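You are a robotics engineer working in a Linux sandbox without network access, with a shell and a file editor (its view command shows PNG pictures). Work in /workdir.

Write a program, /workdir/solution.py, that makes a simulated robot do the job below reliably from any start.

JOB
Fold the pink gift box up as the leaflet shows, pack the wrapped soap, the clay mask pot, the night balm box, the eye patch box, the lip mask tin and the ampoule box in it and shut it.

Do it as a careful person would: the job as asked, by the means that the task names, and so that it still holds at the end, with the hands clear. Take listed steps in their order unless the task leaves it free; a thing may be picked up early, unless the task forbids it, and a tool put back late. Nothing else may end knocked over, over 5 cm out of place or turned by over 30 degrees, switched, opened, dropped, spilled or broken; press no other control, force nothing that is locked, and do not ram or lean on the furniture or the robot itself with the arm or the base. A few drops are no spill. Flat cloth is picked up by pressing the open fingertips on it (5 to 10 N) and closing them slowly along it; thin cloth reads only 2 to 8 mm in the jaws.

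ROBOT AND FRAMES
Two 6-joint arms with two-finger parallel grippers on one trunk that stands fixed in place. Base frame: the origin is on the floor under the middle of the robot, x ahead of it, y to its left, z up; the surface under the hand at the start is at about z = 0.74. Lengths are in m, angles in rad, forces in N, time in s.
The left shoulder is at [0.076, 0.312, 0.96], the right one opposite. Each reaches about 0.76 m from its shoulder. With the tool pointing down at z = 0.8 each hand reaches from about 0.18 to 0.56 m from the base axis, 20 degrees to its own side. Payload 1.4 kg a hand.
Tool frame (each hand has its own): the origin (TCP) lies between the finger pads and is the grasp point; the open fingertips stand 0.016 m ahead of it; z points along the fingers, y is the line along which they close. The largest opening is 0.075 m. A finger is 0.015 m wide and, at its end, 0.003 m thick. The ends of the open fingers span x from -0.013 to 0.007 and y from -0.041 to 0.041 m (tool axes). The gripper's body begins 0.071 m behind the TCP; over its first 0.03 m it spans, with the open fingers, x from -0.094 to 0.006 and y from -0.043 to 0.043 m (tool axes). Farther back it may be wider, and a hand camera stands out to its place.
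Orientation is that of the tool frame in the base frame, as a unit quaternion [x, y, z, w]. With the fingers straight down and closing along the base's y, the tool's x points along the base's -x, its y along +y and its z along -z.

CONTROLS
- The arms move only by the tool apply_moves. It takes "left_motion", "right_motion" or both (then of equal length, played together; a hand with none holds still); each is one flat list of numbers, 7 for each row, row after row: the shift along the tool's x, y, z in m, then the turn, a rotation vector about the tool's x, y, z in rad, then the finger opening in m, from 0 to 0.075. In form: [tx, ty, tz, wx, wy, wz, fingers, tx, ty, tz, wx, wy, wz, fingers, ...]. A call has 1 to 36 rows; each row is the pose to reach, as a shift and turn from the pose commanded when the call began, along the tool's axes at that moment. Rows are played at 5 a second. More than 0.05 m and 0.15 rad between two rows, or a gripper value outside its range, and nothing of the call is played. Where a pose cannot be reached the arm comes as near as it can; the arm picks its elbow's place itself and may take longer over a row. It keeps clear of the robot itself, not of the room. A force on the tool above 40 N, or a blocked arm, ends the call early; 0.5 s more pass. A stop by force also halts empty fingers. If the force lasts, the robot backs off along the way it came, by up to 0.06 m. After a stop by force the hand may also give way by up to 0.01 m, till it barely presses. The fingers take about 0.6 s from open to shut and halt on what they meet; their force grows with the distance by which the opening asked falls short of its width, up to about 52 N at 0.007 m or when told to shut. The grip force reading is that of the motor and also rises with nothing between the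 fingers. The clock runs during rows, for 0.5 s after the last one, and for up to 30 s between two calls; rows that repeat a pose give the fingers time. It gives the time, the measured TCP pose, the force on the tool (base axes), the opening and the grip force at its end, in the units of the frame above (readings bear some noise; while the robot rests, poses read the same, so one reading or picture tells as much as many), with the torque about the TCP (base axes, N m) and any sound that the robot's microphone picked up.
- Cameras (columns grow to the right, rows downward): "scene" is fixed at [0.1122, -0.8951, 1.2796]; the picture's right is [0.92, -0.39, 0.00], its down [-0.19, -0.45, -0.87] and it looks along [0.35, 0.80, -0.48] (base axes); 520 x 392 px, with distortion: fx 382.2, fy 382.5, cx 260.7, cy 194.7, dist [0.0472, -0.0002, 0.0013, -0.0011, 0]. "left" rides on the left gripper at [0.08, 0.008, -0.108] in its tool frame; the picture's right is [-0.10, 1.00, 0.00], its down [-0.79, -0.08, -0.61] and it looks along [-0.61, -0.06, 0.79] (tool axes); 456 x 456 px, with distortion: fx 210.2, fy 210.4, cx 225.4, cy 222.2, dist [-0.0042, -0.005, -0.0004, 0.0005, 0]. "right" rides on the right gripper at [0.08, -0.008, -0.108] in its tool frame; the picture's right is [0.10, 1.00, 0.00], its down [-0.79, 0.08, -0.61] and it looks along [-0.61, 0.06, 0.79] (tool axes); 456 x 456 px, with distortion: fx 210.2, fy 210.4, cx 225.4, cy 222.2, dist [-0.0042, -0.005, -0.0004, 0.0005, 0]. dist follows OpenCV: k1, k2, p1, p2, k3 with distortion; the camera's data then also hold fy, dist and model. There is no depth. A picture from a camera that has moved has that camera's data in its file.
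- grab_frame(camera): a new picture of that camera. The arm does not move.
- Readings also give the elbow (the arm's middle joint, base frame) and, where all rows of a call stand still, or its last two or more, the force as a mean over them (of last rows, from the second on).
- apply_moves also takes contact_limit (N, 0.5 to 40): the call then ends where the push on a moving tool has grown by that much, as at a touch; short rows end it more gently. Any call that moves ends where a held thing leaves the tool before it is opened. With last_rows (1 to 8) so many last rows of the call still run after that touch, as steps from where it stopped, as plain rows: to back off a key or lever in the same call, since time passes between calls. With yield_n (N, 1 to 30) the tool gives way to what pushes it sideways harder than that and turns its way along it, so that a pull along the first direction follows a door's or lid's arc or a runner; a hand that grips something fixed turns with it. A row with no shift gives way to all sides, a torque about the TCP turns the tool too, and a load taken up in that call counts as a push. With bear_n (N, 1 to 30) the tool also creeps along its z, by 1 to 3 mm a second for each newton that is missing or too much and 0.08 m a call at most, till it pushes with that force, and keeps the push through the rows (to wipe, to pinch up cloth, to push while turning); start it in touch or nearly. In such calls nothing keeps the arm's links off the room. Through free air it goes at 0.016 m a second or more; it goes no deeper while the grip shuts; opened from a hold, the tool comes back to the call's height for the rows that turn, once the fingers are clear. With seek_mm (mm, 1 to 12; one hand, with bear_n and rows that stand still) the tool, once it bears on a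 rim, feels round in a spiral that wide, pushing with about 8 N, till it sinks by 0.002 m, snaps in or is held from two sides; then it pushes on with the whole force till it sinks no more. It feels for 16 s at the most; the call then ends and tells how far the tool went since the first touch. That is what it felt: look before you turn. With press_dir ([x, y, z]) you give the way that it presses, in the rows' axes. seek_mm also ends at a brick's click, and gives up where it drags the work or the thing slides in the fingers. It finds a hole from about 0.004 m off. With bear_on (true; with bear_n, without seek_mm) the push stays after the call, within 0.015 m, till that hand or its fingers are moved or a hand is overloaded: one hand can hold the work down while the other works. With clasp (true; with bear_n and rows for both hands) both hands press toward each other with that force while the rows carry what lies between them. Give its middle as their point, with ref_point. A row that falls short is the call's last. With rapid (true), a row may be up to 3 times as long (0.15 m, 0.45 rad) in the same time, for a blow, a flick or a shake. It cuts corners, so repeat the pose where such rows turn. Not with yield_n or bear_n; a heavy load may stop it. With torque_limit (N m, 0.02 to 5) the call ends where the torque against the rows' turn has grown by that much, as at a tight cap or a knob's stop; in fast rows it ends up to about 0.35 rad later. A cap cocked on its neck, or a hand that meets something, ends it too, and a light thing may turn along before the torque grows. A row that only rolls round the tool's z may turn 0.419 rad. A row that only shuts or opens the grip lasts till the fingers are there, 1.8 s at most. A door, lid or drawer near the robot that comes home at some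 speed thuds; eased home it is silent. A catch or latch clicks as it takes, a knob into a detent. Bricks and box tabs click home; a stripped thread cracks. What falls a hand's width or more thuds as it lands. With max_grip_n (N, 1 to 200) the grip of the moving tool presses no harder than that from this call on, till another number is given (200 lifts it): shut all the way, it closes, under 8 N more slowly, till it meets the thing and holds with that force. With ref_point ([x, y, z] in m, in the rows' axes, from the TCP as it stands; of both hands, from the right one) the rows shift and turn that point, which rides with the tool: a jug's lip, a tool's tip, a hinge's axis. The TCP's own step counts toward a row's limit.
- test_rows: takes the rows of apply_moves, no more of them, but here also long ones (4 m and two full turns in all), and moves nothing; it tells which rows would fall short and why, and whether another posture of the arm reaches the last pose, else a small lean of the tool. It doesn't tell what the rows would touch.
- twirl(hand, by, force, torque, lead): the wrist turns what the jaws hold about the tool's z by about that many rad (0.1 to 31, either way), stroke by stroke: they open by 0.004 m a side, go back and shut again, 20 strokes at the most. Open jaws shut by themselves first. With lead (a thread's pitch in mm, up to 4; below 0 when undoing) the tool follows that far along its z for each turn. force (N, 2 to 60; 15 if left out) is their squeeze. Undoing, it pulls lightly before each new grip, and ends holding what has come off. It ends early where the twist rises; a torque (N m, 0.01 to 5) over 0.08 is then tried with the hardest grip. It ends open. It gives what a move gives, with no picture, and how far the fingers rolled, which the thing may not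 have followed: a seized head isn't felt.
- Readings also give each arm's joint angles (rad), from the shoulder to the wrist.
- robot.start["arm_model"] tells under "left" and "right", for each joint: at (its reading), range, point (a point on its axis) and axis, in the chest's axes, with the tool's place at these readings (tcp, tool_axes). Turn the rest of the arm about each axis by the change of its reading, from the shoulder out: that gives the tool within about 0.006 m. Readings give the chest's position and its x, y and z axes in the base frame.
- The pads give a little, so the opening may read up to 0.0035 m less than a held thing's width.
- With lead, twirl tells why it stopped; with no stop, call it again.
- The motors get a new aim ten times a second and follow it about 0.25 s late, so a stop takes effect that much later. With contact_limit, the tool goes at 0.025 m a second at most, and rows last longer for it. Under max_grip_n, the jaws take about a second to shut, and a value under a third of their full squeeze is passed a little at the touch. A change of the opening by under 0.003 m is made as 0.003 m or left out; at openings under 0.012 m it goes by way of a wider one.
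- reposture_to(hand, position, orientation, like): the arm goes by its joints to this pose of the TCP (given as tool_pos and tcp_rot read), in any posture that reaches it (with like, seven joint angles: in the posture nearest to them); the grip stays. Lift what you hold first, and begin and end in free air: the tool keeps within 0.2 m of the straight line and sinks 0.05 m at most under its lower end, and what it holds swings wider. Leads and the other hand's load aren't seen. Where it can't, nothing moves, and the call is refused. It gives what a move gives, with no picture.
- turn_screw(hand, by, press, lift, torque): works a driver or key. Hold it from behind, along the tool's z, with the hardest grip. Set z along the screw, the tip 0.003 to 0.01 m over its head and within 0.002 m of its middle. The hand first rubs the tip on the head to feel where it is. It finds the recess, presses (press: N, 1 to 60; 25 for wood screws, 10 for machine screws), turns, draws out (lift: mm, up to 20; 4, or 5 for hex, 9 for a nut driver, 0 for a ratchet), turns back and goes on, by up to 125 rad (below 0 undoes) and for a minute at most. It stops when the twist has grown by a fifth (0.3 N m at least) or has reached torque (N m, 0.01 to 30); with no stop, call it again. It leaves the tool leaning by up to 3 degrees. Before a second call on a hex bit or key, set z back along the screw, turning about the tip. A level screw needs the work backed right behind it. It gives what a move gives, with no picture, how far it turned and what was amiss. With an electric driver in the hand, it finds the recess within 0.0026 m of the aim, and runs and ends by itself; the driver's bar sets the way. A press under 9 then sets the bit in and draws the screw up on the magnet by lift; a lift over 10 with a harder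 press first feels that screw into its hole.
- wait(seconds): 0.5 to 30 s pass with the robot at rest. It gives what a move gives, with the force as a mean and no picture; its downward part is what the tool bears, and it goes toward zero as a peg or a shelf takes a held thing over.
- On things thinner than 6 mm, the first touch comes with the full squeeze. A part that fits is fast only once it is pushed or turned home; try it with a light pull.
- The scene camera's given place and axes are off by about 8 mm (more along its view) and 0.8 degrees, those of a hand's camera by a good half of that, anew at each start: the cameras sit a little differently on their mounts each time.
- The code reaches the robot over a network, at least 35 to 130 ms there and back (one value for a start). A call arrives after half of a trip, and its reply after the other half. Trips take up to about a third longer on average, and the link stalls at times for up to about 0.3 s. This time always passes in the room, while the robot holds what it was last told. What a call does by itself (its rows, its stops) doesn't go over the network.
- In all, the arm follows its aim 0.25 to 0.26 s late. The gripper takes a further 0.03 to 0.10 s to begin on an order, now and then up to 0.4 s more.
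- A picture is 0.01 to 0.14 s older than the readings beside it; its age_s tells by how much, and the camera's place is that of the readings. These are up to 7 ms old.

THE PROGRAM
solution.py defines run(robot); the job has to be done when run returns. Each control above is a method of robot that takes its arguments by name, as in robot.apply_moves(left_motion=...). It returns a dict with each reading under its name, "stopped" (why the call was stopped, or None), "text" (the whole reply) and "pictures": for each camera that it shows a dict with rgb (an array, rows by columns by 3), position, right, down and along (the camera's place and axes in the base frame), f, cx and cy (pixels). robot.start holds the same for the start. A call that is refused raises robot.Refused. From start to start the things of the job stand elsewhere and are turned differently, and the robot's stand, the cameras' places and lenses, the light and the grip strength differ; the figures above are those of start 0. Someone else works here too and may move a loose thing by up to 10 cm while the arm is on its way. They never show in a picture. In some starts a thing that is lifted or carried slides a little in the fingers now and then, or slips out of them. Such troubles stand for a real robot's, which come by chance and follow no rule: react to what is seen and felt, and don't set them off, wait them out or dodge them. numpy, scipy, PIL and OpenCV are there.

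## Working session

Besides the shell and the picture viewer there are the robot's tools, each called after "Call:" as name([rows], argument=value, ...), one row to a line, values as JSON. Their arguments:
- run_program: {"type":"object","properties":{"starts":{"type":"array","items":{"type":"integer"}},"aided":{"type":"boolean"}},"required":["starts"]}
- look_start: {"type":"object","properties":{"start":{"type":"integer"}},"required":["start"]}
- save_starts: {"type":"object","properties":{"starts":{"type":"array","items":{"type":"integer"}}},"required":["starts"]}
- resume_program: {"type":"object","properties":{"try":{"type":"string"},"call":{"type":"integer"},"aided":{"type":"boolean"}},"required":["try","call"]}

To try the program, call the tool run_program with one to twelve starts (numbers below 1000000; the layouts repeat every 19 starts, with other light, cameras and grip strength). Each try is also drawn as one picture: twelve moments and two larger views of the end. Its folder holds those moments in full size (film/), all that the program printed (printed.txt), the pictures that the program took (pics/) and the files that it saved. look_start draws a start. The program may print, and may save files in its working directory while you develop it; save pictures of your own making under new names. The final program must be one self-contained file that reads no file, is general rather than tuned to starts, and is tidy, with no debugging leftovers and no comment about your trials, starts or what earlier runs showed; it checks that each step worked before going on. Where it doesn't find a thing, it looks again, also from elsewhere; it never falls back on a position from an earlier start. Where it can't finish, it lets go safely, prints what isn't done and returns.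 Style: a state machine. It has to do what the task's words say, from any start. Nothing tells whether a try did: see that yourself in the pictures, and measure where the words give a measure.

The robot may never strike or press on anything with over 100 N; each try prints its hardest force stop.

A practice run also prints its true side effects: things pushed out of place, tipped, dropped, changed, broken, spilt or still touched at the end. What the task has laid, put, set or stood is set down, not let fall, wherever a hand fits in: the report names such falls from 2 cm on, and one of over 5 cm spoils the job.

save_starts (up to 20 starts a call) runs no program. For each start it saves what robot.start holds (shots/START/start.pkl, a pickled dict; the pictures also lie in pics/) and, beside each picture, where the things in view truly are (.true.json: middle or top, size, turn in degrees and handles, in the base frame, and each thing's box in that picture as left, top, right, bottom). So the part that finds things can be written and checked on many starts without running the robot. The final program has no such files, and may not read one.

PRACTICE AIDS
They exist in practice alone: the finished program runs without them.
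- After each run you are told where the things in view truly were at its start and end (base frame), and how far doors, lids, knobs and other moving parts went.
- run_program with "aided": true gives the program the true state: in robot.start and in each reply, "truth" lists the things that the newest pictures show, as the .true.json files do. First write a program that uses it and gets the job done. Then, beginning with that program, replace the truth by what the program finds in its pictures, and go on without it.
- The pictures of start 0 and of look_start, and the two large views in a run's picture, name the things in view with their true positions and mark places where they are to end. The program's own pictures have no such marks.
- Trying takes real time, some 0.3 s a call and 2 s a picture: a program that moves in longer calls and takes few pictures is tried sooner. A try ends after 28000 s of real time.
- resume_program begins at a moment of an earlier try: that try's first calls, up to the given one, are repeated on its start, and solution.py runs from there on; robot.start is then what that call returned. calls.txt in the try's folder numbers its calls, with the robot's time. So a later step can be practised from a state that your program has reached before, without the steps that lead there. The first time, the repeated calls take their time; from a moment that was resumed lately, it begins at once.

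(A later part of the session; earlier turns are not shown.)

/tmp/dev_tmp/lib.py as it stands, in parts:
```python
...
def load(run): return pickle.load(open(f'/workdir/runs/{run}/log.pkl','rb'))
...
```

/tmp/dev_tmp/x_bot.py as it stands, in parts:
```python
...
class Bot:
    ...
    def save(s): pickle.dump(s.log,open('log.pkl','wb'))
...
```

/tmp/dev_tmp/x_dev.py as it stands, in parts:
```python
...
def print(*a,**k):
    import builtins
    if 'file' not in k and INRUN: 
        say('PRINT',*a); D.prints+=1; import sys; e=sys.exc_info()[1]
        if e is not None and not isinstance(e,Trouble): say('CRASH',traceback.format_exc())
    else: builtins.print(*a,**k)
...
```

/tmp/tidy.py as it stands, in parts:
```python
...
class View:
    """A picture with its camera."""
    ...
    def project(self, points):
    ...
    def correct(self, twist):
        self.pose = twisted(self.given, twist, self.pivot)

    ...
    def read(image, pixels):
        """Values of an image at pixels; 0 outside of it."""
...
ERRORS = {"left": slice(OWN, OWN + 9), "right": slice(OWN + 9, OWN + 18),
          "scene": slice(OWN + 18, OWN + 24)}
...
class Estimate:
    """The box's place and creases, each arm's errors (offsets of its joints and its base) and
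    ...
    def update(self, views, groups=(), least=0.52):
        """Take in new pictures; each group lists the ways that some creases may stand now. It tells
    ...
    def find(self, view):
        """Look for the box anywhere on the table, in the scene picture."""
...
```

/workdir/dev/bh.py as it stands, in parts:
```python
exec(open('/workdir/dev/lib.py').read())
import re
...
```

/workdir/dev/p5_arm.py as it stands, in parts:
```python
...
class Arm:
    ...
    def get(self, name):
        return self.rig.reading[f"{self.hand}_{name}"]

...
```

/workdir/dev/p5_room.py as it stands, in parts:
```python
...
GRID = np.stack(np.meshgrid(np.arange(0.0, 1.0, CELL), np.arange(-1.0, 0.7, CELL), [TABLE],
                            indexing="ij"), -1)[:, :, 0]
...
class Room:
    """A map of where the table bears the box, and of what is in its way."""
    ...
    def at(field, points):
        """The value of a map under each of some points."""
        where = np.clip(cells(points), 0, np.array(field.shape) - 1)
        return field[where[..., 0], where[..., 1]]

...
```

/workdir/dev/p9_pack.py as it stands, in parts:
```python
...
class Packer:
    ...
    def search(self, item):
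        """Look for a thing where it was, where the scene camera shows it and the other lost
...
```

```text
truly, at the start (base frame, m): pink gift box middle [0.496, -0.226, 0.741], turned 176.0 degrees; wrapped soap middle [0.625, 0.176, 0.755], turned -103.0 degrees; pink gift box inside top [0.496, -0.227, 0.742], turned 176.0 degrees; clay mask pot middle [0.614, 0.087, 0.755], turned -86.0 degrees; night balm box middle [0.693, 0.076, 0.755], turned -104.0 degrees; eye patch box middle [0.546, 0.186, 0.754], turned -94.0 degrees; lip mask tin middle [0.534, 0.097, 0.753], turned -107.0 degrees; ampoule box middle [0.705, 0.165, 0.753], turned -95.0 degrees; pink gift box right front ear middle [0.382, -0.116, 0.741], turned to -0.0 degrees (shut 90.0, open 0.0); pink gift box right side middle [0.375, -0.217, 0.741], turned to 0.0 degrees (shut 90.0, open 0.0); pink gift box wall top middle [0.506, -0.097, 0.741], turned to -0.0 degrees (shut 90.0, open 0.0); pink gift box inner wall middle [0.508, -0.07, 0.741], turned to -0.0 degrees (shut 90.0, open 0.0); pink gift box front wall middle [0.504, -0.126, 0.741], turned to -0.0 degrees (shut 90.0, open 0.0); pink gift box right back ear middle [0.368, -0.317, 0.741], turned to 0.0 degrees (shut 90.0, open 0.0); goods tray middle [0.619, 0.131, 0.747], turned -98.0 degrees; pink gift box back wall middle [0.489, -0.327, 0.741], turned to -0.0 degrees (shut 90.0, open 0.0)
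truly, at the end (base frame, m): pink gift box middle [0.389, -0.038, 0.741], turned -174.0 degrees; clay mask pot middle [0.336, -0.016, 0.753], turned 71.0 degrees; pink gift box back wall middle [0.397, -0.113, 0.767], turned to 87.8 degrees (shut 90.0, open 0.0); pink gift box right lid wing middle [0.297, -0.05, 0.77], turned to 91.3 degrees (shut 90.0, open 0.0); pink gift box right side middle [0.294, -0.048, 0.767], turned to 91.1 degrees (shut 90.0, open 0.0); pink gift box lid middle [0.389, -0.044, 0.79], turned to 94.6 degrees (shut 90.0, open 0.0); pink gift box wall top middle [0.381, 0.034, 0.793], turned to 90.9 degrees (shut 90.0, open 0.0); pink gift box front wall middle [0.381, 0.036, 0.767], turned to 89.5 degrees (shut 90.0, open 0.0); pink gift box inner wall middle [0.381, 0.031, 0.767], turned to 88.3 degrees (shut 90.0, open 0.0); pink gift box lid flap middle [0.382, 0.028, 0.765], turned to 85.1 degrees (shut 90.0, open 0.0)
truly, parts that move: pink gift box right front ear turns from 90 (shut) to 0 (open) degrees: -0 at the start, -48.1 to 143.7 on the way, 89.6 at the end; pink gift box right side turns from 90 (shut) to 0 (open) degrees: 0 at the start, 0 to 159.2 on the way, 91.1 at the end; pink gift box wall top turns from 90 (shut) to 0 (open) degrees: -0 at the start, -0.2 to 92.8 on the way, 90.9 at the end; pink gift box inner wall turns from 90 (shut) to 0 (open) degrees: -0 at the start, -0 to 156.4 on the way, 88.3 at the end; pink gift box front wall turns from 90 (shut) to 0 (open) degrees: -0 at the start, -3.5 to 90.6 on the way, 89.5 at the end; pink gift box right back ear turns from 90 (shut) to 0 (open) degrees: 0 at the start, -48.6 to 172 on the way, 89.5 at the end; pink gift box back wall turns from 90 (shut) to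 0 (open) degrees: -0 at the start, -1.4 to 90.5 on the way, 87.8 at the end; pink gift box left side turns from 90 (shut) to 0 (open) degrees: 0 at the start, 0 to 154.9 on the way, 90.9 at the end
The box is packed and shut.

start 73: the program ran to its end; ended at 1522 s after 946 calls; force stops 0; side effects: none; picture: runs/081_start73/film.png
truly, at the start (base frame, m): pink gift box middle [0.386, -0.267, 0.741], turned 159.0 degrees; wrapped soap middle [0.506, 0.116, 0.755], turned -90.0 degrees; pink gift box inside top [0.386, -0.268, 0.742], turned 159.0 degrees; clay mask pot middle [0.513, 0.026, 0.755], turned -73.0 degrees; night balm box middle [0.593, 0.032, 0.755], turned -91.0 degrees; eye patch box middle [0.426, 0.109, 0.754], turned -81.0 degrees; lip mask tin middle [0.434, 0.019, 0.753], turned -94.0 degrees; ampoule box middle [0.586, 0.122, 0.753], turned -82.0 degrees; pink gift box right front ear middle [0.309, -0.129, 0.741], turned to -0.0 degrees (shut 90.0, open 0.0); pink gift box right side middle [0.272, -0.223, 0.741], turned to -0.0 degrees (shut 90.0, open 0.0); pink gift box front wall middle [0.422, -0.173, 0.741], turned to -0.0 degrees (shut 90.0, open 0.0); pink gift box wall top middle [0.432, -0.147, 0.741], turned to -0.0 degrees (shut 90.0, open 0.0); pink gift box inner wall middle [0.442, -0.121, 0.741], turned to -0.0 degrees (shut 90.0, open 0.0); pink gift box right back ear middle [0.237, -0.317, 0.741], turned to 0.0 degrees (shut 90.0, open 0.0); pink gift box back wall middle [0.35, -0.361, 0.741], turned to -0.0 degrees (shut 90.0, open 0.0); pink gift box left front ear middle [0.536, -0.216, 0.741], turned to -0.0 degrees (shut 90.0, open 0.0)
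truly, at the end (base frame, m): pink gift box middle [0.394, -0.16, 0.741], turned 172.0 degrees; pink gift box back wall middle [0.384, -0.235, 0.767], turned to 87.9 degrees (shut 90.0, open 0.0); pink gift box right lid wing middle [0.304, -0.15, 0.77], turned to 93.5 degrees (shut 90.0, open 0.0); pink gift box lid middle [0.394, -0.165, 0.79], turned to 94.6 degrees (shut 90.0, open 0.0); pink gift box right side middle [0.3, -0.147, 0.767], turned to 91.4 degrees (shut 90.0, open 0.0); pink gift box left side middle [0.489, -0.173, 0.767], turned to 91.4 degrees (shut 90.0, open 0.0); pink gift box wall top middle [0.405, -0.088, 0.793], turned to 85.9 degrees (shut 90.0, open 0.0); pink gift box lid flap middle [0.404, -0.094, 0.765], turned to 85.3 degrees (shut 90.0, open 0.0); pink gift box inner wall middle [0.404, -0.091, 0.768], turned to 93.3 degrees (shut 90.0, open 0.0); pink gift box front wall middle [0.405, -0.086, 0.767], turned to 89.5 degrees (shut 90.0, open 0.0)
truly, parts that move: pink gift box right front ear turns from 90 (shut) to 0 (open) degrees: -0 at the start, -51.4 to 144.6 on the way, 89.6 at the end; pink gift box right side turns from 90 (shut) to 0 (open) degrees: -0 at the start, -0 to 160 on the way, 91.4 at the end; pink gift box front wall turns from 90 (shut) to 0 (open) degrees: -0 at the start, -1.8 to 90.5 on the way, 89.5 at the end; pink gift box wall top turns from 90 (shut) to 0 (open) degrees: -0 at the start, -2 to 87.8 on the way, 85.9 at the end; pink gift box inner wall turns from 90 (shut) to 0 (open) degrees: -0 at the start, -0.1 to 156.5 on the way, 93.3 at the end; pink gift box right back ear turns from 90 (shut) to 0 (open) degrees: 0 at the start, -51.9 to 172 on the way, 91 at the end; pink gift box back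 wall turns from 90 (shut) to 0 (open) degrees: -0 at the start, -1.5 to 90.5 on the way, 87.9 at the end; pink gift box left front ear turns from 90 (shut) to 0 (open) degrees: -0 at the start, -33.7 to 144.5 on the way, 89.6 at the end
The box is packed and shut.

start 74: the program ran to its end; ended at 1553 s after 983 calls; force stops 0; side effects: none; picture: runs/081_start74/film.png
truly, at the start (base frame, m): pink gift box middle [0.413, -0.183, 0.741], turned 180.0 degrees; wrapped soap middle [0.522, 0.223, 0.755], turned -92.0 degrees; pink gift box inside top [0.413, -0.184, 0.742], turned 180.0 degrees; clay mask pot middle [0.528, 0.133, 0.755], turned -75.0 degrees; night balm box middle [0.608, 0.138, 0.755], turned -93.0 degrees; eye patch box middle [0.442, 0.218, 0.754], turned -83.0 degrees; lip mask tin middle [0.448, 0.128, 0.753], turned -96.0 degrees; ampoule box middle [0.602, 0.228, 0.753], turned -84.0 degrees; pink gift box right front ear middle [0.291, -0.081, 0.741], turned to -0.0 degrees (shut 90.0, open 0.0); pink gift box right side middle [0.291, -0.182, 0.741], turned to 0.0 degrees (shut 90.0, open 0.0); pink gift box wall top middle [0.413, -0.053, 0.741], turned to -0.0 degrees (shut 90.0, open 0.0); pink gift box front wall middle [0.413, -0.082, 0.741], turned to -0.0 degrees (shut 90.0, open 0.0); pink gift box inner wall middle [0.413, -0.025, 0.741], turned to 0.0 degrees (shut 90.0, open 0.0); goods tray middle [0.525, 0.178, 0.747], turned -87.0 degrees; pink gift box right back ear middle [0.291, -0.282, 0.741], turned to 0.0 degrees (shut 90.0, open 0.0); pink gift box back wall middle [0.413, -0.283, 0.741], turned to -0.0 degrees (shut 90.0, open 0.0)
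truly, at the end (base frame, m): pink gift box right back ear middle [0.321, -0.164, 0.767], turned to 90.6 degrees (shut 90.0, open 0.0); pink gift box back wall middle [0.386, -0.142, 0.767], turned to 87.9 degrees (shut 90.0, open 0.0); pink gift box right lid wing middle [0.273, -0.109, 0.77], turned to 91.0 degrees (shut 90.0, open 0.0); pink gift box right side middle [0.268, -0.108, 0.767], turned to 90.1 degrees (shut 90.0, open 0.0); pink gift box lid middle [0.359, -0.077, 0.79], turned to 94.6 degrees (shut 90.0, open 0.0); goods tray middle [0.525, 0.178, 0.747], turned -87.0 degrees; pink gift box wall top middle [0.33, -0.005, 0.793], turned to 87.6 degrees (shut 90.0, open 0.0); pink gift box lid flap middle [0.332, -0.011, 0.765], turned to 85.3 degrees (shut 90.0, open 0.0); pink gift box inner wall middle [0.331, -0.007, 0.768], turned to 91.6 degrees (shut 90.0, open 0.0); pink gift box front wall middle [0.329, -0.003, 0.767], turned to 89.5 degrees (shut 90.0, open 0.0); pink gift box left side middle [0.445, -0.036, 0.767], turned to 91.5 degrees (shut 90.0, open 0.0)
truly, parts that move: pink gift box right front ear turns from 90 (shut) to 0 (open) degrees: -0 at the start, -41.1 to 144.6 on the way, 89.6 at the end; pink gift box right side turns from 90 (shut) to 0 (open) degrees: 0 at the start, 0 to 157.4 on the way, 90.1 at the end; pink gift box wall top turns from 90 (shut) to 0 (open) degrees: -0 at the start, -0.2 to 89.5 on the way, 87.6 at the end; pink gift box front wall turns from 90 (shut) to 0 (open) degrees: -0 at the start, -1 to 91.3 on the way, 89.5 at the end; pink gift box inner wall turns from 90 (shut) to 0 (open) degrees: 0 at the start, -0.1 to 156.5 on the way, 91.6 at the end; pink gift box right back ear turns from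 90 (shut) to 0 (open) degrees: 0 at the start, -41.5 to 172 on the way, 90.6 at the end; pink gift box back wall turns from 90 (shut) to 0 (open) degrees: -0 at the start, -0.9 to 90.6 on the way, 87.9 at the end; pink gift box left side turns from 90 (shut) to 0 (open) degrees: 0 at the start, 0 to 150.1 on the way, 91.5 at the end
fold the front wall over: the left hand was stopped: out of reach
The box is packed and shut.

start 75: the program ran to its end; ended at 1472 s after 953 calls; force stops 0; side effects: none; picture: runs/081_start75/film.png
truly, at the start (base frame, m): pink gift box middle [0.317, -0.258, 0.741], turned -176.0 degrees; wrapped soap middle [0.478, 0.129, 0.755], turned -105.0 degrees; pink gift box inside top [0.317, -0.26, 0.742], turned -176.0 degrees; clay mask pot middle [0.462, 0.04, 0.755], turned -88.0 degrees; night balm box middle [0.541, 0.027, 0.755], turned -106.0 degrees; eye patch box middle [0.399, 0.143, 0.754], turned -96.0 degrees; lip mask tin middle [0.384, 0.054, 0.753], turned -109.0 degrees; ampoule box middle [0.557, 0.115, 0.753], turned -97.0 degrees; pink gift box wall top middle [0.309, -0.129, 0.741], turned to -0.0 degrees (shut 90.0, open 0.0); pink gift box inner wall middle [0.307, -0.102, 0.741], turned to -0.0 degrees (shut 90.0, open 0.0); pink gift box front wall middle [0.311, -0.158, 0.741], turned to -0.0 degrees (shut 90.0, open 0.0); pink gift box right front ear middle [0.189, -0.165, 0.741], turned to -0.0 degrees (shut 90.0, open 0.0); pink gift box left front ear middle [0.432, -0.149, 0.741], turned to -0.0 degrees (shut 90.0, open 0.0); pink gift box right side middle [0.195, -0.266, 0.741], turned to -0.0 degrees (shut 90.0, open 0.0); pink gift box left side middle [0.439,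 -0.251, 0.741], turned to 0.0 degrees (shut 90.0, open 0.0); pink gift box back wall middle [0.324, -0.359, 0.741], turned to -0.0 degrees (shut 90.0, open 0.0)
truly, at the end (base frame, m): pink gift box middle [0.379, -0.104, 0.741], turned 174.0 degrees; pink gift box right back ear middle [0.304, -0.169, 0.767], turned to 89.5 degrees (shut 90.0, open 0.0); pink gift box back wall middle [0.371, -0.179, 0.767], turned to 87.8 degrees (shut 90.0, open 0.0); pink gift box lid middle [0.379, -0.11, 0.791], turned to 94.0 degrees (shut 90.0, open 0.0); pink gift box right lid wing middle [0.289, -0.097, 0.77], turned to 94.2 degrees (shut 90.0, open 0.0); pink gift box right side middle [0.284, -0.094, 0.767], turned to 89.6 degrees (shut 90.0, open 0.0); pink gift box left side middle [0.474, -0.114, 0.767], turned to 91.5 degrees (shut 90.0, open 0.0); pink gift box wall top middle [0.387, -0.032, 0.793], turned to 90.8 degrees (shut 90.0, open 0.0); pink gift box lid flap middle [0.386, -0.038, 0.766], turned to 85.8 degrees (shut 90.0, open 0.0); pink gift box inner wall middle [0.387, -0.035, 0.767], turned to 88.4 degrees (shut 90.0, open 0.0); pink gift box front wall middle [0.387, -0.03, 0.767], turned to 89.5 degrees (shut 90.0, open 0.0); goods tray middle [0.471, 0.083, 0.747], turned -100.0 degrees
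truly, parts that move: pink gift box wall top turns from 90 (shut) to 0 (open) degrees: -0 at the start, -0.7 to 92.7 on the way, 90.8 at the end; pink gift box inner wall turns from 90 (shut) to 0 (open) degrees: -0 at the start, -0.5 to 156.3 on the way, 88.4 at the end; pink gift box front wall turns from 90 (shut) to 0 (open) degrees: -0 at the start, -1.5 to 90.5 on the way, 89.5 at the end; pink gift box right front ear turns from 90 (shut) to 0 (open) degrees: -0 at the start, -44.4 to 144 on the way, 89.6 at the end; pink gift box left front ear turns from 90 (shut) to 0 (open) degrees: -0 at the start, -39.2 to 145.5 on the way, 89.6 at the end; pink gift box right side turns from 90 (shut) to 0 (open) degrees: -0 at the start, -0 to 158.3 on the way, 89.6 at the end; pink gift box left side turns from 90 (shut) to 0 (open) degrees: 0 at the start, 0 to 156.9 on the way, 91.5 at the end; pink gift box back wall turns from 90 (shut) to 0 (open) degrees: -0 at the start, -1.9 to 90.5 on the way, 87.8 at the end
fold the front wall over: there is no room for the next stroke
The box is packed and shut.

start 76: the program ran to its end; ended at 6014 s after 3112 calls; force stops 0; side effects: none; picture: runs/081_start76/film.png
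truly, at the start (base frame, m): pink gift box middle [0.423, -0.202, 0.741], turned -176.0 degrees; wrapped soap middle [0.517, 0.177, 0.755], turned -103.0 degrees; pink gift box inside top [0.423, -0.203, 0.742], turned -176.0 degrees; clay mask pot middle [0.505, 0.088, 0.755], turned -86.0 degrees; night balm box middle [0.585, 0.077, 0.755], turned -104.0 degrees; eye patch box middle [0.438, 0.188, 0.754], turned -94.0 degrees; lip mask tin middle [0.426, 0.099, 0.753], turned -107.0 degrees; ampoule box middle [0.597, 0.166, 0.753], turned -95.0 degrees; pink gift box right front ear middle [0.294, -0.11, 0.741], turned to -0.0 degrees (shut 90.0, open 0.0); pink gift box right side middle [0.301, -0.211, 0.741], turned to 0.0 degrees (shut 90.0, open 0.0); pink gift box wall top middle [0.414, -0.073, 0.741], turned to -0.0 degrees (shut 90.0, open 0.0); pink gift box inner wall middle [0.411, -0.045, 0.741], turned to -0.0 degrees (shut 90.0, open 0.0); pink gift box front wall middle [0.416, -0.101, 0.741], turned to -0.0 degrees (shut 90.0, open 0.0); goods tray middle [0.511, 0.132, 0.747], turned -98.0 degrees; pink gift box right back ear middle [0.309, -0.31, 0.741], turned to 0.0 degrees (shut 90.0, open 0.0); pink gift box left front ear middle [0.537, -0.092, 0.741], turned to -0.0 degrees (shut 90.0, open 0.0)
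truly, at the end (base frame, m): pink gift box middle [0.417, -0.105, 0.741], turned 167.0 degrees; wrapped soap middle [0.517, 0.177, 0.755], turned -103.0 degrees; pink gift box inside top [0.417, -0.107, 0.742], turned 167.0 degrees; clay mask pot middle [0.505, 0.088, 0.755], turned -86.0 degrees; night balm box middle [0.585, 0.077, 0.755], turned -104.0 degrees; eye patch box middle [0.438, 0.188, 0.754], turned -94.0 degrees; lip mask tin middle [0.426, 0.099, 0.753], turned -107.0 degrees; ampoule box middle [0.597, 0.166, 0.753], turned -95.0 degrees; pink gift box lid flap middle [0.362, -0.352, 0.852], turned to 45.7 degrees (shut 90.0, open 0.0); pink gift box right lid wing middle [0.292, -0.259, 0.818], turned to 98.9 degrees (shut 90.0, open 0.0); pink gift box lid middle [0.377, -0.284, 0.798], turned to -0.5 degrees (shut 90.0, open 0.0); pink gift box left lid wing middle [0.467, -0.298, 0.818], turned to 94.6 degrees (shut 90.0, open 0.0); pink gift box right back ear middle [0.335, -0.16, 0.767], turned to 91.8 degrees (shut 90.0, open 0.0); pink gift box back wall middle [0.396, -0.201, 0.753], turned to 28.1 degrees (shut 90.0, open 0.0); pink gift box left back ear middle [0.469, -0.19, 0.767], turned to 92.3 degrees (shut 90.0, open 0.0); pink gift box right side middle [0.324, -0.084, 0.767], turned to 90.1 degrees (shut 90.0, open 0.0)
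truly, parts that move: pink gift box right front ear turns from 90 (shut) to 0 (open) degrees: -0 at the start, -51.7 to 145 on the way, 89.6 at the end; pink gift box right side turns from 90 (shut) to 0 (open) degrees: 0 at the start, 0 to 160.2 on the way, 90.1 at the end; pink gift box wall top turns from 90 (shut) to 0 (open) degrees: -0 at the start, -1.1 to 93.9 on the way, 92 at the end; pink gift box inner wall turns from 90 (shut) to 0 (open) degrees: -0 at the start, -0.2 to 156.5 on the way, 87.2 at the end; pink gift box front wall turns from 90 (shut) to 0 (open) degrees: -0 at the start, -1.8 to 90.7 on the way, 89.5 at the end; pink gift box right back ear turns from 90 (shut) to 0 (open) degrees: 0 at the start, -52.1 to 172 on the way, 91.8 at the end; pink gift box left front ear turns from 90 (shut) to 0 (open) degrees: -0 at the start, -26.1 to 145.6 on the way, 89.6 at the end; pink gift box back wall turns from 90 (shut) to 0 (open) degrees: -0 at the start, -1.3 to 28.1 on the way, 28.1 at the end
pack the goods: the wrapped soap isn't in sight
pack the goods: the wrapped soap isn't in sight
pack the goods: the wrapped soap isn't in sight
pack the goods: the wrapped soap isn't in sight
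pack the goods: the wrapped soap isn't in sight
pack the goods: the wrapped soap isn't in sight
pack the goods: the wrapped soap isn't in sight
pack the goods: the wrapped soap isn't in sight
pack the goods: the wrapped soap isn't in sight
pack the goods: the ampoule box isn't in sight
pack the goods: the ampoule box isn't in sight
pack the goods: the ampoule box isn't in sight
pack the goods: the ampoule box isn't in sight
pack the goods: the ampoule box isn't in sight
pack the goods: the ampoule box isn't in sight
pack the goods: the ampoule box isn't in sight
pack the goods: the ampoule box isn't in sight
pack the goods: the ampoule box isn't in sight
pack the goods: the ampoule box isn't in sight
pack the goods: the ampoule box isn't in sight
pack the goods: the ampoule box isn't in sight
pack the goods: the ampoule box isn't in sight
pack the goods: the ampoule box isn't in sight
pack the goods: the ampoule box isn't in sight
pack the goods: the ampoule box isn't in sight
pack the goods: the ampoule box isn't in sight
pack the goods: the ampoule box isn't in sight
pack the goods: the ampoule box isn't in sight
pack the goods: the ampoule box isn't in sight
pack the goods: the ampoule box isn't in sight
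pack the goods: the ampoule box isn't in sight
pack the goods: the ampoule box isn't in sight
pack the goods: the ampoule box isn't in sight
pack the goods: the ampoule box isn't in sight
pack the goods: the ampoule box isn't in sight
pack the goods: the ampoule box isn't in sight
pack the goods: the ampoule box isn't in sight
pack the goods: the ampoule box isn't in sight
pack the goods: the ampoule box isn't in sight
pack the goods: the ampoule box isn't in sight
pack the goods: the ampoule box isn't in sight
pack the goods: the ampoule box isn't in sight
pack the goods: the ampoule box isn't in sight
pack the goods: the ampoule box isn't in sight
Not done: pack the goods, shut the lid.

start 77: the program ran to its end; ended at 1355 s after 881 calls; force stops 0; side effects: none; picture: runs/081_start77/film.png
truly, at the start (base frame, m): pink gift box middle [0.417, -0.141, 0.741], turned -180.0 degrees; wrapped soap middle [0.556, 0.212, 0.755], turned -93.0 degrees; pink gift box inside top [0.417, -0.143, 0.742], turned -180.0 degrees; clay mask pot middle [0.559, 0.123, 0.755], turned -76.0 degrees; night balm box middle [0.639, 0.125, 0.755], turned -94.0 degrees; eye patch box middle [0.476, 0.209, 0.754], turned -84.0 degrees; lip mask tin middle [0.479, 0.12, 0.753], turned -97.0 degrees; ampoule box middle [0.636, 0.215, 0.753], turned -85.0 degrees; pink gift box right front ear middle [0.294, -0.041, 0.741], turned to -0.0 degrees (shut 90.0, open 0.0); pink gift box right side middle [0.295, -0.142, 0.741], turned to -0.0 degrees (shut 90.0, open 0.0); pink gift box front wall middle [0.416, -0.041, 0.741], turned to -0.0 degrees (shut 90.0, open 0.0); pink gift box wall top middle [0.416, -0.012, 0.741], turned to -0.0 degrees (shut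 90.0, open 0.0); pink gift box inner wall middle [0.416, 0.016, 0.741], turned to -0.0 degrees (shut 90.0, open 0.0); pink gift box right back ear middle [0.296, -0.242, 0.741], turned to 0.0 degrees (shut 90.0, open 0.0); pink gift box back wall middle [0.418, -0.242, 0.741], turned to -0.0 degrees (shut 90.0, open 0.0); pink gift box left front ear middle [0.538, -0.039, 0.741], turned to -0.0 degrees (shut 90.0, open 0.0)
truly, at the end (base frame, m): pink gift box middle [0.376, -0.058, 0.741], turned -177.0 degrees; clay mask pot middle [0.32, -0.034, 0.753], turned 16.0 degrees; night balm box middle [0.427, -0.028, 0.753], turned -177.0 degrees; lip mask tin middle [0.371, -0.028, 0.751], turned -95.0 degrees; pink gift box right back ear middle [0.312, -0.132, 0.767], turned to 93.0 degrees (shut 90.0, open 0.0); pink gift box back wall middle [0.38, -0.133, 0.767], turned to 88.1 degrees (shut 90.0, open 0.0); pink gift box right lid wing middle [0.283, -0.065, 0.771], turned to 88.1 degrees (shut 90.0, open 0.0); pink gift box right side middle [0.28, -0.063, 0.767], turned to 89.7 degrees (shut 90.0, open 0.0); pink gift box lid middle [0.376, -0.063, 0.791], turned to 93.6 degrees (shut 90.0, open 0.0); pink gift box wall top middle [0.372, 0.014, 0.793], turned to 87.7 degrees (shut 90.0, open 0.0); goods tray middle [0.558, 0.167, 0.747], turned -88.0 degrees; pink gift box front wall middle [0.372, 0.017, 0.767], turned to 89.5 degrees (shut 90.0, open 0.0); pink gift box left side middle [0.472, -0.053, 0.767], turned to 90.5 degrees (shut 90.0, open 0.0); pink gift box inner wall middle [0.372, 0.012, 0.768], turned to 91.5 degrees (shut 90.0, open 0.0); pink gift box lid flap middle [0.372, 0.008, 0.767], turned to 86.3 degrees (shut 90.0, open 0.0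)
truly, parts that move: pink gift box right front ear turns from 90 (shut) to 0 (open) degrees: -0 at the start, -44.4 to 143.5 on the way, 89.6 at the end; pink gift box right side turns from 90 (shut) to 0 (open) degrees: -0 at the start, -0 to 158.2 on the way, 89.7 at the end; pink gift box front wall turns from 90 (shut) to 0 (open) degrees: -0 at the start, -1.4 to 90.7 on the way, 89.5 at the end; pink gift box wall top turns from 90 (shut) to 0 (open) degrees: -0 at the start, -0.1 to 89.7 on the way, 87.7 at the end; pink gift box inner wall turns from 90 (shut) to 0 (open) degrees: -0 at the start, -0.2 to 156.4 on the way, 91.5 at the end; pink gift box right back ear turns from 90 (shut) to 0 (open) degrees: 0 at the start, -44.8 to 172 on the way, 93 at the end; pink gift box back wall turns from 90 (shut) to 0 (open) degrees: -0 at the start, -1.8 to 90.6 on the way, 88.1 at the end; pink gift box left front ear turns from 90 (shut) to 0 (open) degrees: -0 at the start, -30.7 to 146.5 on the way, 89.6 at the end
The box is packed and shut.
```

```bash
cd /workdir; cp solution.py bak_081/solution_tidy.py; ls runs/081_start66 runs/081_start66/film; ls runs/081_start76/pics | wc -l; ls runs/081_start76/pics | tail -5; head -5 runs/081_start76/calls.txt; du -sh runs; df -h /workdir | tail -1
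```

```text
runs/081_start66:
calls.txt
film
film.png
pics
printed.txt
solution.py

runs/081_start66/film:
00_0s.png
01_158s.png
02_563s.png
03_773s.png
04_884s.png
05_1030s.png
06_1080s.png
07_1211s.png
08_1314s.png
09_1415s.png
10_1494s.png
11_1532s.png
2190
988_right.png
992_right.json
992_right.png
996_right.json
996_right.png
1 0.1 s grab_frame
2 0.2 s grab_frame
3 0.3 s grab_frame
4 2.7 s apply_moves
5 2.8 s grab_frame
19G	runs
/dev/vda        252G   20G   62G  25% /
```

View /workdir/runs/081_start76/film.png

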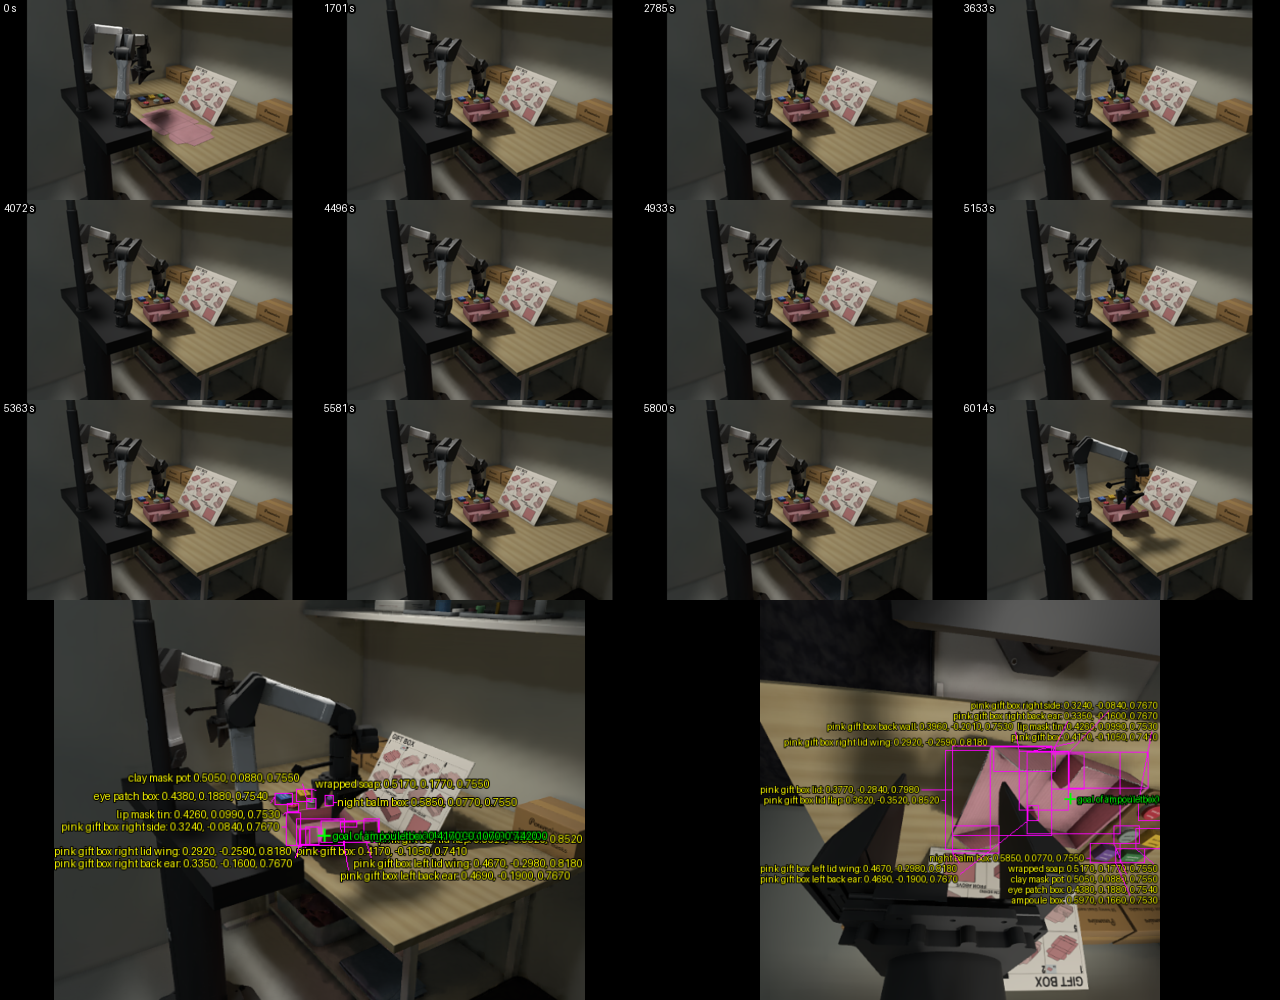

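```bash
cd /workdir; R=runs/081_start76; grep -n "" $R/calls.txt | sed -n '715,790p' | cut -d: -f2 | awk '{printf "%s %s %s | ", $1,$2,substr($4,1,5)}'; echo; python3 - <<'E'
import json,glob,re,numpy as np
R='/workdir/runs/081_start76'
fs=sorted(glob.glob(R+'/pics/*.json'),key=lambda f:int(re.search(r'/(\d+)_',f[len(R):])[1]))
for f in fs:
    n=int(re.search(r'/(\d+)_',f[len(R):])[1])
    if 700<n<860 and 'scene' not in f:
        d=json.load(open(f)); print(f.split('/')[-1],np.round(d['position'],3),np.round(d.get('along',d.get('looks_along',[0])),2))
E
```

```text
715 1107.3 apply | 716 1108.2 apply | 717 1109.0 apply | 718 1109.8 apply | 719 1110.6 apply | 720 1112.0 apply | 721 1113.4 apply | 722 1114.2 apply | 723 1116.0 apply | 724 1116.9 apply | 725 1119.1 apply | 726 1121.8 apply | 727 1121.8 grab_ | 728 1121.9 grab_ | 729 1124.9 apply | 730 1125.0 grab_ | 731 1125.1 grab_ | 732 1126.6 apply | 733 1127.6 apply | 734 1128.6 apply | 735 1129.4 apply | 736 1130.2 apply | 737 1131.0 apply | 738 1132.4 apply | 739 1133.2 apply | 740 1135.0 apply | 741 1136.0 apply | 742 1138.1 apply | 743 1140.8 apply | 744 1140.9 grab_ | 745 1141.0 grab_ | 746 1144.0 apply | 747 1144.0 grab_ | 748 1144.2 grab_ | 749 1145.7 apply | 750 1146.7 apply | 751 1147.7 apply | 752 1148.5 apply | 753 1149.3 apply | 754 1150.0 apply | 755 1151.4 apply | 756 1152.8 apply | 757 1153.6 apply | 758 1155.4 apply | 759 1156.4 apply | 760 1158.9 apply | 761 1161.5 apply | 762 1161.6 grab_ | 763 1161.7 grab_ | 764 1165.0 apply | 765 1165.1 grab_ | 766 1165.2 grab_ | 767 1166.6 apply | 768 1167.6 apply | 769 1168.8 apply | 770 1170.0 apply | 771 1171.4 apply | 772 1174.8 apply | 773 1176.8 apply | 774 1178.1 apply | 775 1179.1 apply | 776 1179.9 apply | 777 1182.5 apply | 778 1182.6 grab_ | 779 1182.7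 grab_ | 780 1190.1 apply | 781 1191.7 apply | 782 1192.7 apply | 783 1196.0 apply | 784 1198.5 apply | 785 1199.5 apply | 786 1201.3 apply | 787 1202.3 apply | 788 1204.0 apply | 789 1204.0 grab_ | 790 1204.1 grab_ | 
701_right.json [ 0.409 -0.23   1.005] [-0.24 -0.56 -0.8 ]
704_right.json [ 0.548 -0.312  0.946] [-0.3  -0.54 -0.79]
717_right.json [ 0.389 -0.284  1.002] [ 0.55 -0.25 -0.8 ]
728_right.json [ 0.396 -0.237  0.978] [ 0.51  0.6  -0.62]
731_right.json [ 0.438 -0.441  0.95 ] [ 0.29  0.55 -0.79]
747_right.json [ 0.435 -0.366  1.001] [ 0.1   0.6  -0.79]
750_right.json [ 0.273 -0.377  0.945] [ 0.47 -0.14 -0.87]
765_right.json [ 0.368 -0.31   1.002] [ 0.22 -0.57 -0.79]
768_right.json [ 0.274 -0.376  0.946] [ 0.47 -0.15 -0.87]
782_right.json [ 0.366 -0.305  1.002] [ 0.23 -0.57 -0.79]
785_right.json [ 0.271 -0.377  0.947] [ 0.48 -0.14 -0.87]
800_right.json [ 0.364 -0.306  1.002] [ 0.23 -0.57 -0.79]
803_right.json [ 0.276 -0.402  0.95 ] [ 0.63 -0.07 -0.77]
816_right.json [ 0.364 -0.301  1.003] [ 0.23 -0.56 -0.79]
827_right.json [ 0.365 -0.206  0.978] [ 0.33  0.71 -0.62]
838_right.json [ 0.424 -0.462  0.92 ] [ 0.24  0.82 -0.51]
852_right.json [ 0.419 -0.354  0.942] [-0.05  0.92 -0.4 ]
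857_left.json [0.477 0.108 1.004] [ 0.02  0.61 -0.79]
859_left.json [0.353 0.149 1.009] [ 0.58 -0.04 -0.82]
```

```bash
cd /workdir; python3 - <<'E'
import json,glob,re,numpy as np,cv2
from PIL import Image
R='/workdir/runs/081_start76'
fs=sorted(glob.glob(R+'/pics/*.json'),key=lambda f:int(re.search(r'/(\d+)_',f[len(R):])[1]))
ims=[];k=0
for f in fs:
    n=int(re.search(r'/(\d+)_',f[len(R):])[1])
    if 855<n<925 :
        d=json.load(open(f)); print(f.split('/')[-1][:-5],np.round(d['position'],2),end=' | ')
        if 'scene' not in f and len(ims)<8:
            a=np.array(Image.open(f[:-4]+'png').convert('RGB')); cv2.putText(a,str(n),(5,20),0,0.7,(255,255,0),2); ims.append(cv2.resize(a,(380,380)))
Image.fromarray(np.vstack([np.hstack(ims[:4]),np.hstack(ims[4:])])).save('/tmp/a.png')
E
```

```text
857_left [0.48 0.11 1.  ] | 859_left [0.35 0.15 1.01] | 861_scene [-0.43 -1.45  1.49] | 863_left [0.47 0.13 1.  ] | 865_left [0.35 0.13 0.98] | 867_left [0.46 0.18 1.01] | 869_left [0.32 0.03 0.99] | 871_left [0.53 0.05 1.  ] | 874_right [ 0.42 -0.09  1.  ] | 876_right [ 0.41 -0.21  0.94] | 878_right [ 0.45 -0.35  1.  ] | 880_right [ 0.38 -0.3   0.94] | 882_right [ 0.29 -0.35  1.  ] | 884_right [ 0.42 -0.3   0.94] | 886_right [ 0.41 -0.38  1.  ] | 889_right [ 0.4  -0.51  0.94] | 891_right [ 0.25 -0.39  1.  ] | 893_right [ 0.45 -0.49  0.94] | 895_right [ 0.38 -0.48  0.98] | 897_right [ 0.38 -0.63  0.94] | 899_right [ 0.26 -0.55  1.  ] | 901_right [ 0.4  -0.58  0.94] | 906_right [ 0.3  -0.23  0.94] | 907_scene [-0.43 -1.45  1.49] | 909_scene [-0.43 -1.45  1.49] | 911_left [0.52 0.12 1.  ] | 913_left [0.36 0.11 0.98] | 915_left [0.43 0.17 1.01] | 917_left [ 0.39 -0.08  1.  ] | 919_left [0.43 0.08 0.94] | 921_right [ 0.42 -0.1   1.  ] | 923_right [ 0.39 -0.22  0.94] | 
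```

View /tmp/a.png

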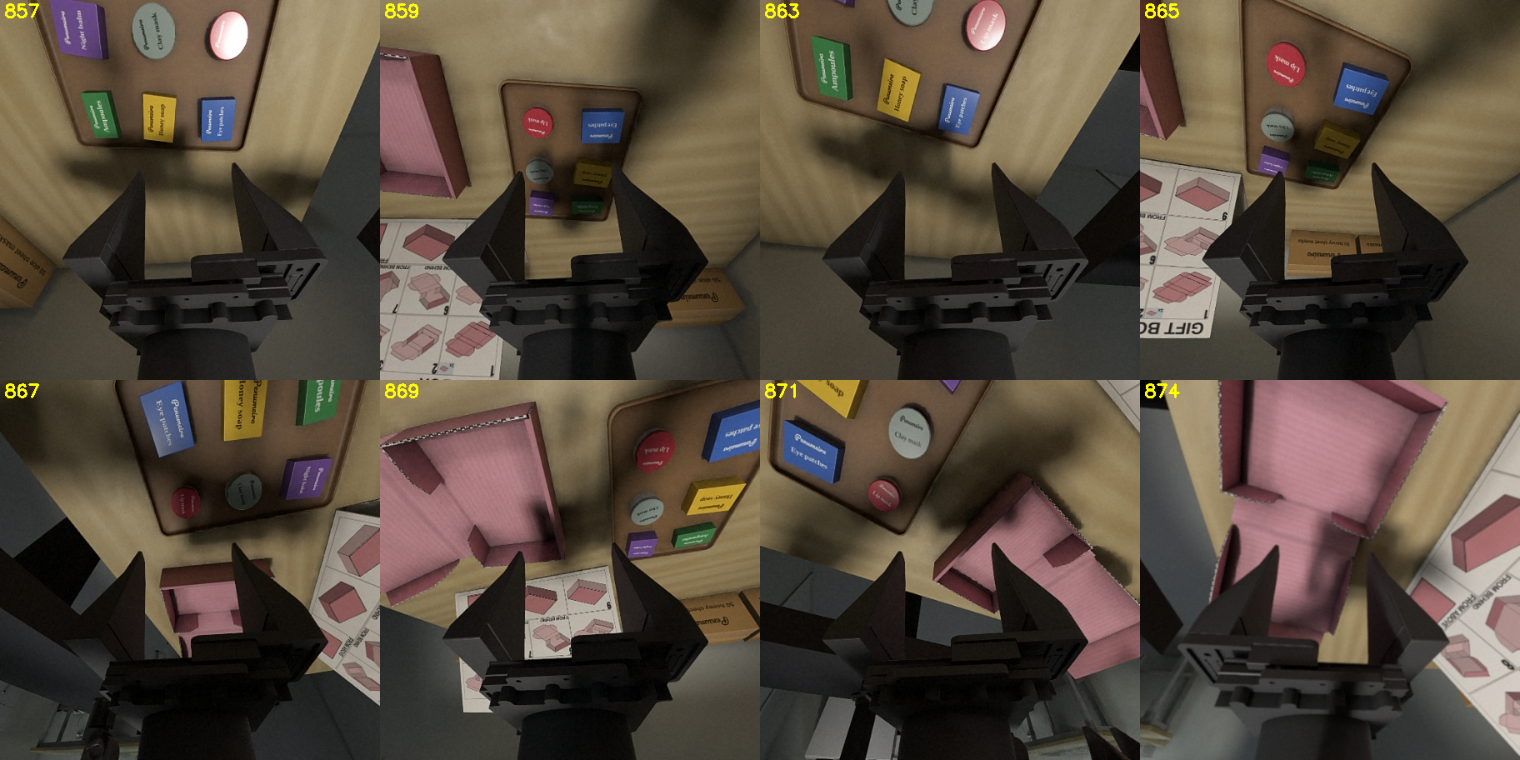

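```bash
cd /workdir; cat runs/081_start76/pics/861_scene.json; echo; sed -n 1,75p dev/p3_see.py; for k in 66 67 68 69 70 71 72 73 74 75 76 77; do python3 -c "
import json,glob;d=json.load(open(sorted(glob.glob('/workdir/runs/081_start$k/pics/00?_scene.json'))[0]));print($k,[round(x,2) for x in d['position']],round(d['f']))"; done
```

```text
{"position": [-0.4348, -1.4469, 1.4868], "right": [0.8484, -0.5294, 0.0], "down": [-0.1919, -0.3075, -0.932], "along": [0.4934, 0.7907, -0.3625], "f": 518.1, "cx": 260.7, "cy": 194.7, "fy": 518.4, "dist": [0.0472, -0.0002, 0.0013, -0.0011, 0], "model": "radial", "age_s": 0.069}


# ---------------------------------------------------------------- pictures

PINK = 0.13                             # card is pinker than this, the table and greys are not
PINK_STEP = 0.55                        # from the table to the card
CORNER_SPLITS = np.cumsum([len(panel.corners) for panel in PANELS.values()])[:-1]


class View:
    """A picture with its camera."""

    def __init__(self, picture, camera="scene"):
        self.camera, self.gain = camera, np.eye(6)      # how the estimated errors move the camera
        R = np.column_stack([picture["right"], picture["down"], picture["along"]])
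        self.pose = pose(Rotation.from_matrix(R).as_matrix(), picture["position"])
        self.given = self.pose
        self.pivot = self.pose[:3, 3]       # the point about which the pose is in doubt
        self.focal = np.array([picture["f"], picture.get("fy", picture["f"])])
        self.centre = np.array([picture["cx"], picture["cy"]])
        self.dist = np.array(picture.get("dist", np.zeros(5)), float)
        self.rgb = np.asarray(picture["rgb"])[..., :3]
        logs = np.log(cv2.GaussianBlur(self.rgb.astype(np.float32), (0, 0), 0.7) + 4)
        self.light = logs.mean(2)
        self.tint = logs[..., ::2] - logs[..., 1:2]         # red and blue against green
        self.pink = self.tint.sum(2)
        self.free = np.ones(self.light.shape, np.float32)   # 0 where the robot is in the way
        self.votes = None

    def hide(self, points, margin):
        """Leave out the part of the picture that a convex body covers."""
        points = points[(points - self.pose[:3, 3]) @ self.pose[:3, 2] > 0]
        if len(points):
            hull = cv2.convexHull(self.project(points).round().astype(np.int32))
            cv2.fillConvexPoly(self.free, hull, 0)
            cv2.polylines(self.free, [hull], True, 0, 2 * margin)

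    def project(self, points):
        local = (np.asarray(points, float) - self.pose[:3, 3]) @ self.pose[:3, :3]
        depth = np.maximum(local[..., 2], 0.01)
        x, y = local[..., 0] / depth, local[..., 1] / depth
        k1, k2, p1, p2, _ = self.dist
        r2 = np.minimum(x * x + y * y, 2.5)
        grow = 1 + k1 * r2 + k2 * r2 * r2
        bent = np.stack([x * grow + 2 * p1 * x * y + p2 * (r2 + 2 * x * x),
                         y * grow + 2 * p2 * x * y + p1 * (r2 + 2 * y * y)], -1)
        return bent * self.focal + self.centre

    def rays(self, pixels):
        (fx, fy), (cx, cy) = self.focal, self.centre
        flat = cv2.undistortPoints(np.asarray(pixels, float).reshape(-1, 1, 2),
                                   np.array([[fx, 0, cx], [0, fy, cy], [0, 0, 1]]), self.dist)
        return np.c_[flat[:, 0], np.ones(len(flat))] @ self.pose[:3, :3].T

    def slope(self, points, normals):
        """How far each point moves along a picture direction for a step along x, y, z."""
        local = (points - self.pose[:3, 3]) @ self.pose[:3, :3]
        across = normals * self.focal / local[:, 2:]
        along = -(across * local[:, :2]).sum(1) / local[:, 2]
        return np.c_[across, along] @ self.pose[:3, :3].T

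    def cover(self, box):
        """How well the box covers what is pink, and leaves the table bare."""
        if self.votes is None:
            votes = np.interp(self.pink, [-0.15, -0.07, 0.14, 0.24], [-1, -0.3, -0.3, 1])
            self.votes = (votes * self.free)[::2, ::2].astype(np.float32)
        mask = np.zeros(self.votes.shape, np.uint8)
        corners = (self.project(box.corners()) * 4).round().astype(np.int32)
        for polygon in np.split(corners, CORNER_SPLITS):
            cv2.fillConvexPoly(mask, polygon, 1, shift=3)
        return float(self.votes[mask > 0].sum())

    def correct(self, twist):
        self.pose = twisted(self.given, twist, self.pivot)

66 [-0.03, -0.97, 1.13] 433
67 [0.13, -0.96, 1.26] 365
68 [0.25, -1.04, 1.15] 439
69 [0.13, -1.23, 1.31] 518
70 [0.01, -0.91, 1.28] 371
71 [0.05, -0.81, 1.16] 413
72 [-0.11, -0.81, 1.17] 456
73 [-0.32, -1.18, 1.35] 518
74 [-0.01, -0.88, 1.26] 412
75 [0.05, -0.95, 1.31] 403
76 [-0.43, -1.45, 1.49] 518
77 [0.18, -0.95, 1.07] 469
```

```bash
cd /workdir; ls runs/081_start76/pics | sort -n | head -12; cat /tmp/prep.py 2>/dev/null | head -30; ls shots | tr '\n' ' '; for k in $(ls shots | sort -n); do python3 -c "
import json,glob;d=json.load(open(sorted(glob.glob('/workdir/shots/$k/pics/*scene.json'))[0]));print($k,[round(x,2) for x in d['position']],end='; ')"; done
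```

```text
000_left.json
000_left.png
000_right.json
000_right.png
000_scene.json
000_scene.png
001_left.json
001_left.png
002_right.json
002_right.png
003_scene.json
003_scene.png
0 1 10 11 12 13 14 15 16 17 18 2 3 4 5 6 7 8 9 0 [0.11, -0.9, 1.28]; 1 [0.07, -0.85, 1.29]; 2 [-0.22, -1.58, 1.32]; 3 [0.06, -1.37, 1.27]; 4 [0.2, -1.0, 1.35]; 5 [-0.16, -1.22, 1.22]; 6 [-0.03, -1.3, 1.25]; 7 [-0.04, -0.97, 1.2]; 8 [-0.02, -0.81, 1.1]; 9 [0.05, -0.96, 1.3]; 10 [-0.04, -0.91, 1.17]; 11 [0.02, -0.93, 1.15]; 12 [0.09, -0.88, 1.18]; 13 [-0.12, -0.88, 1.14]; 14 [0.01, -1.09, 1.42]; 15 [0.15, -0.91, 1.31]; 16 [0.01, -0.97, 1.28]; 17 [-0.01, -0.81, 1.31]; 18 [-0.06, -0.96, 1.13]; 
```

```bash
cd /workdir; cat > /tmp/room76.py <<'E'
exec(open('/workdir/dev/lib.py').read())
from PIL import Image
def pic(f):
    d=json.load(open(f+'.json')); d['rgb']=np.array(Image.open(f+'.png').convert('RGB')); return d
p=pic('/workdir/runs/081_start76/pics/003_scene'); v=View(p); E=Estimate(); E.find(v); E.update([v]); print(E.mean[:3],E.agreement)
v.correct(E.mean[ERRORS['scene']]); R=Room(v,E.box)
top=np.dstack([v.read(v.rgb[...,c].astype(np.float32),v.project(GRID)) for c in range(3)]); top=(255*(top/255)**0.6).astype(np.uint8)
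im=np.dstack([(R.clear>0)*200,(R.inside>0)*100+50,(R.leaflet>0)*100]).astype(np.uint8)
Image.fromarray(np.hstack([cv2.resize(p['rgb'],(1060,800)),np.vstack([cv2.resize(x,None,fx=2,fy=2,interpolation=0) for x in (top,im)])])).save('/tmp/a.png')
for q in ([0.517,0.177],[0.597,0.166],[0.438,0.188]): print(R.at(R.inside,np.array(q)))
E
python3 /tmp/room76.py
```

```text
[ 0.408 -0.196  0.075] 0.8042950704387186
-0.005
-0.005
0.005
```

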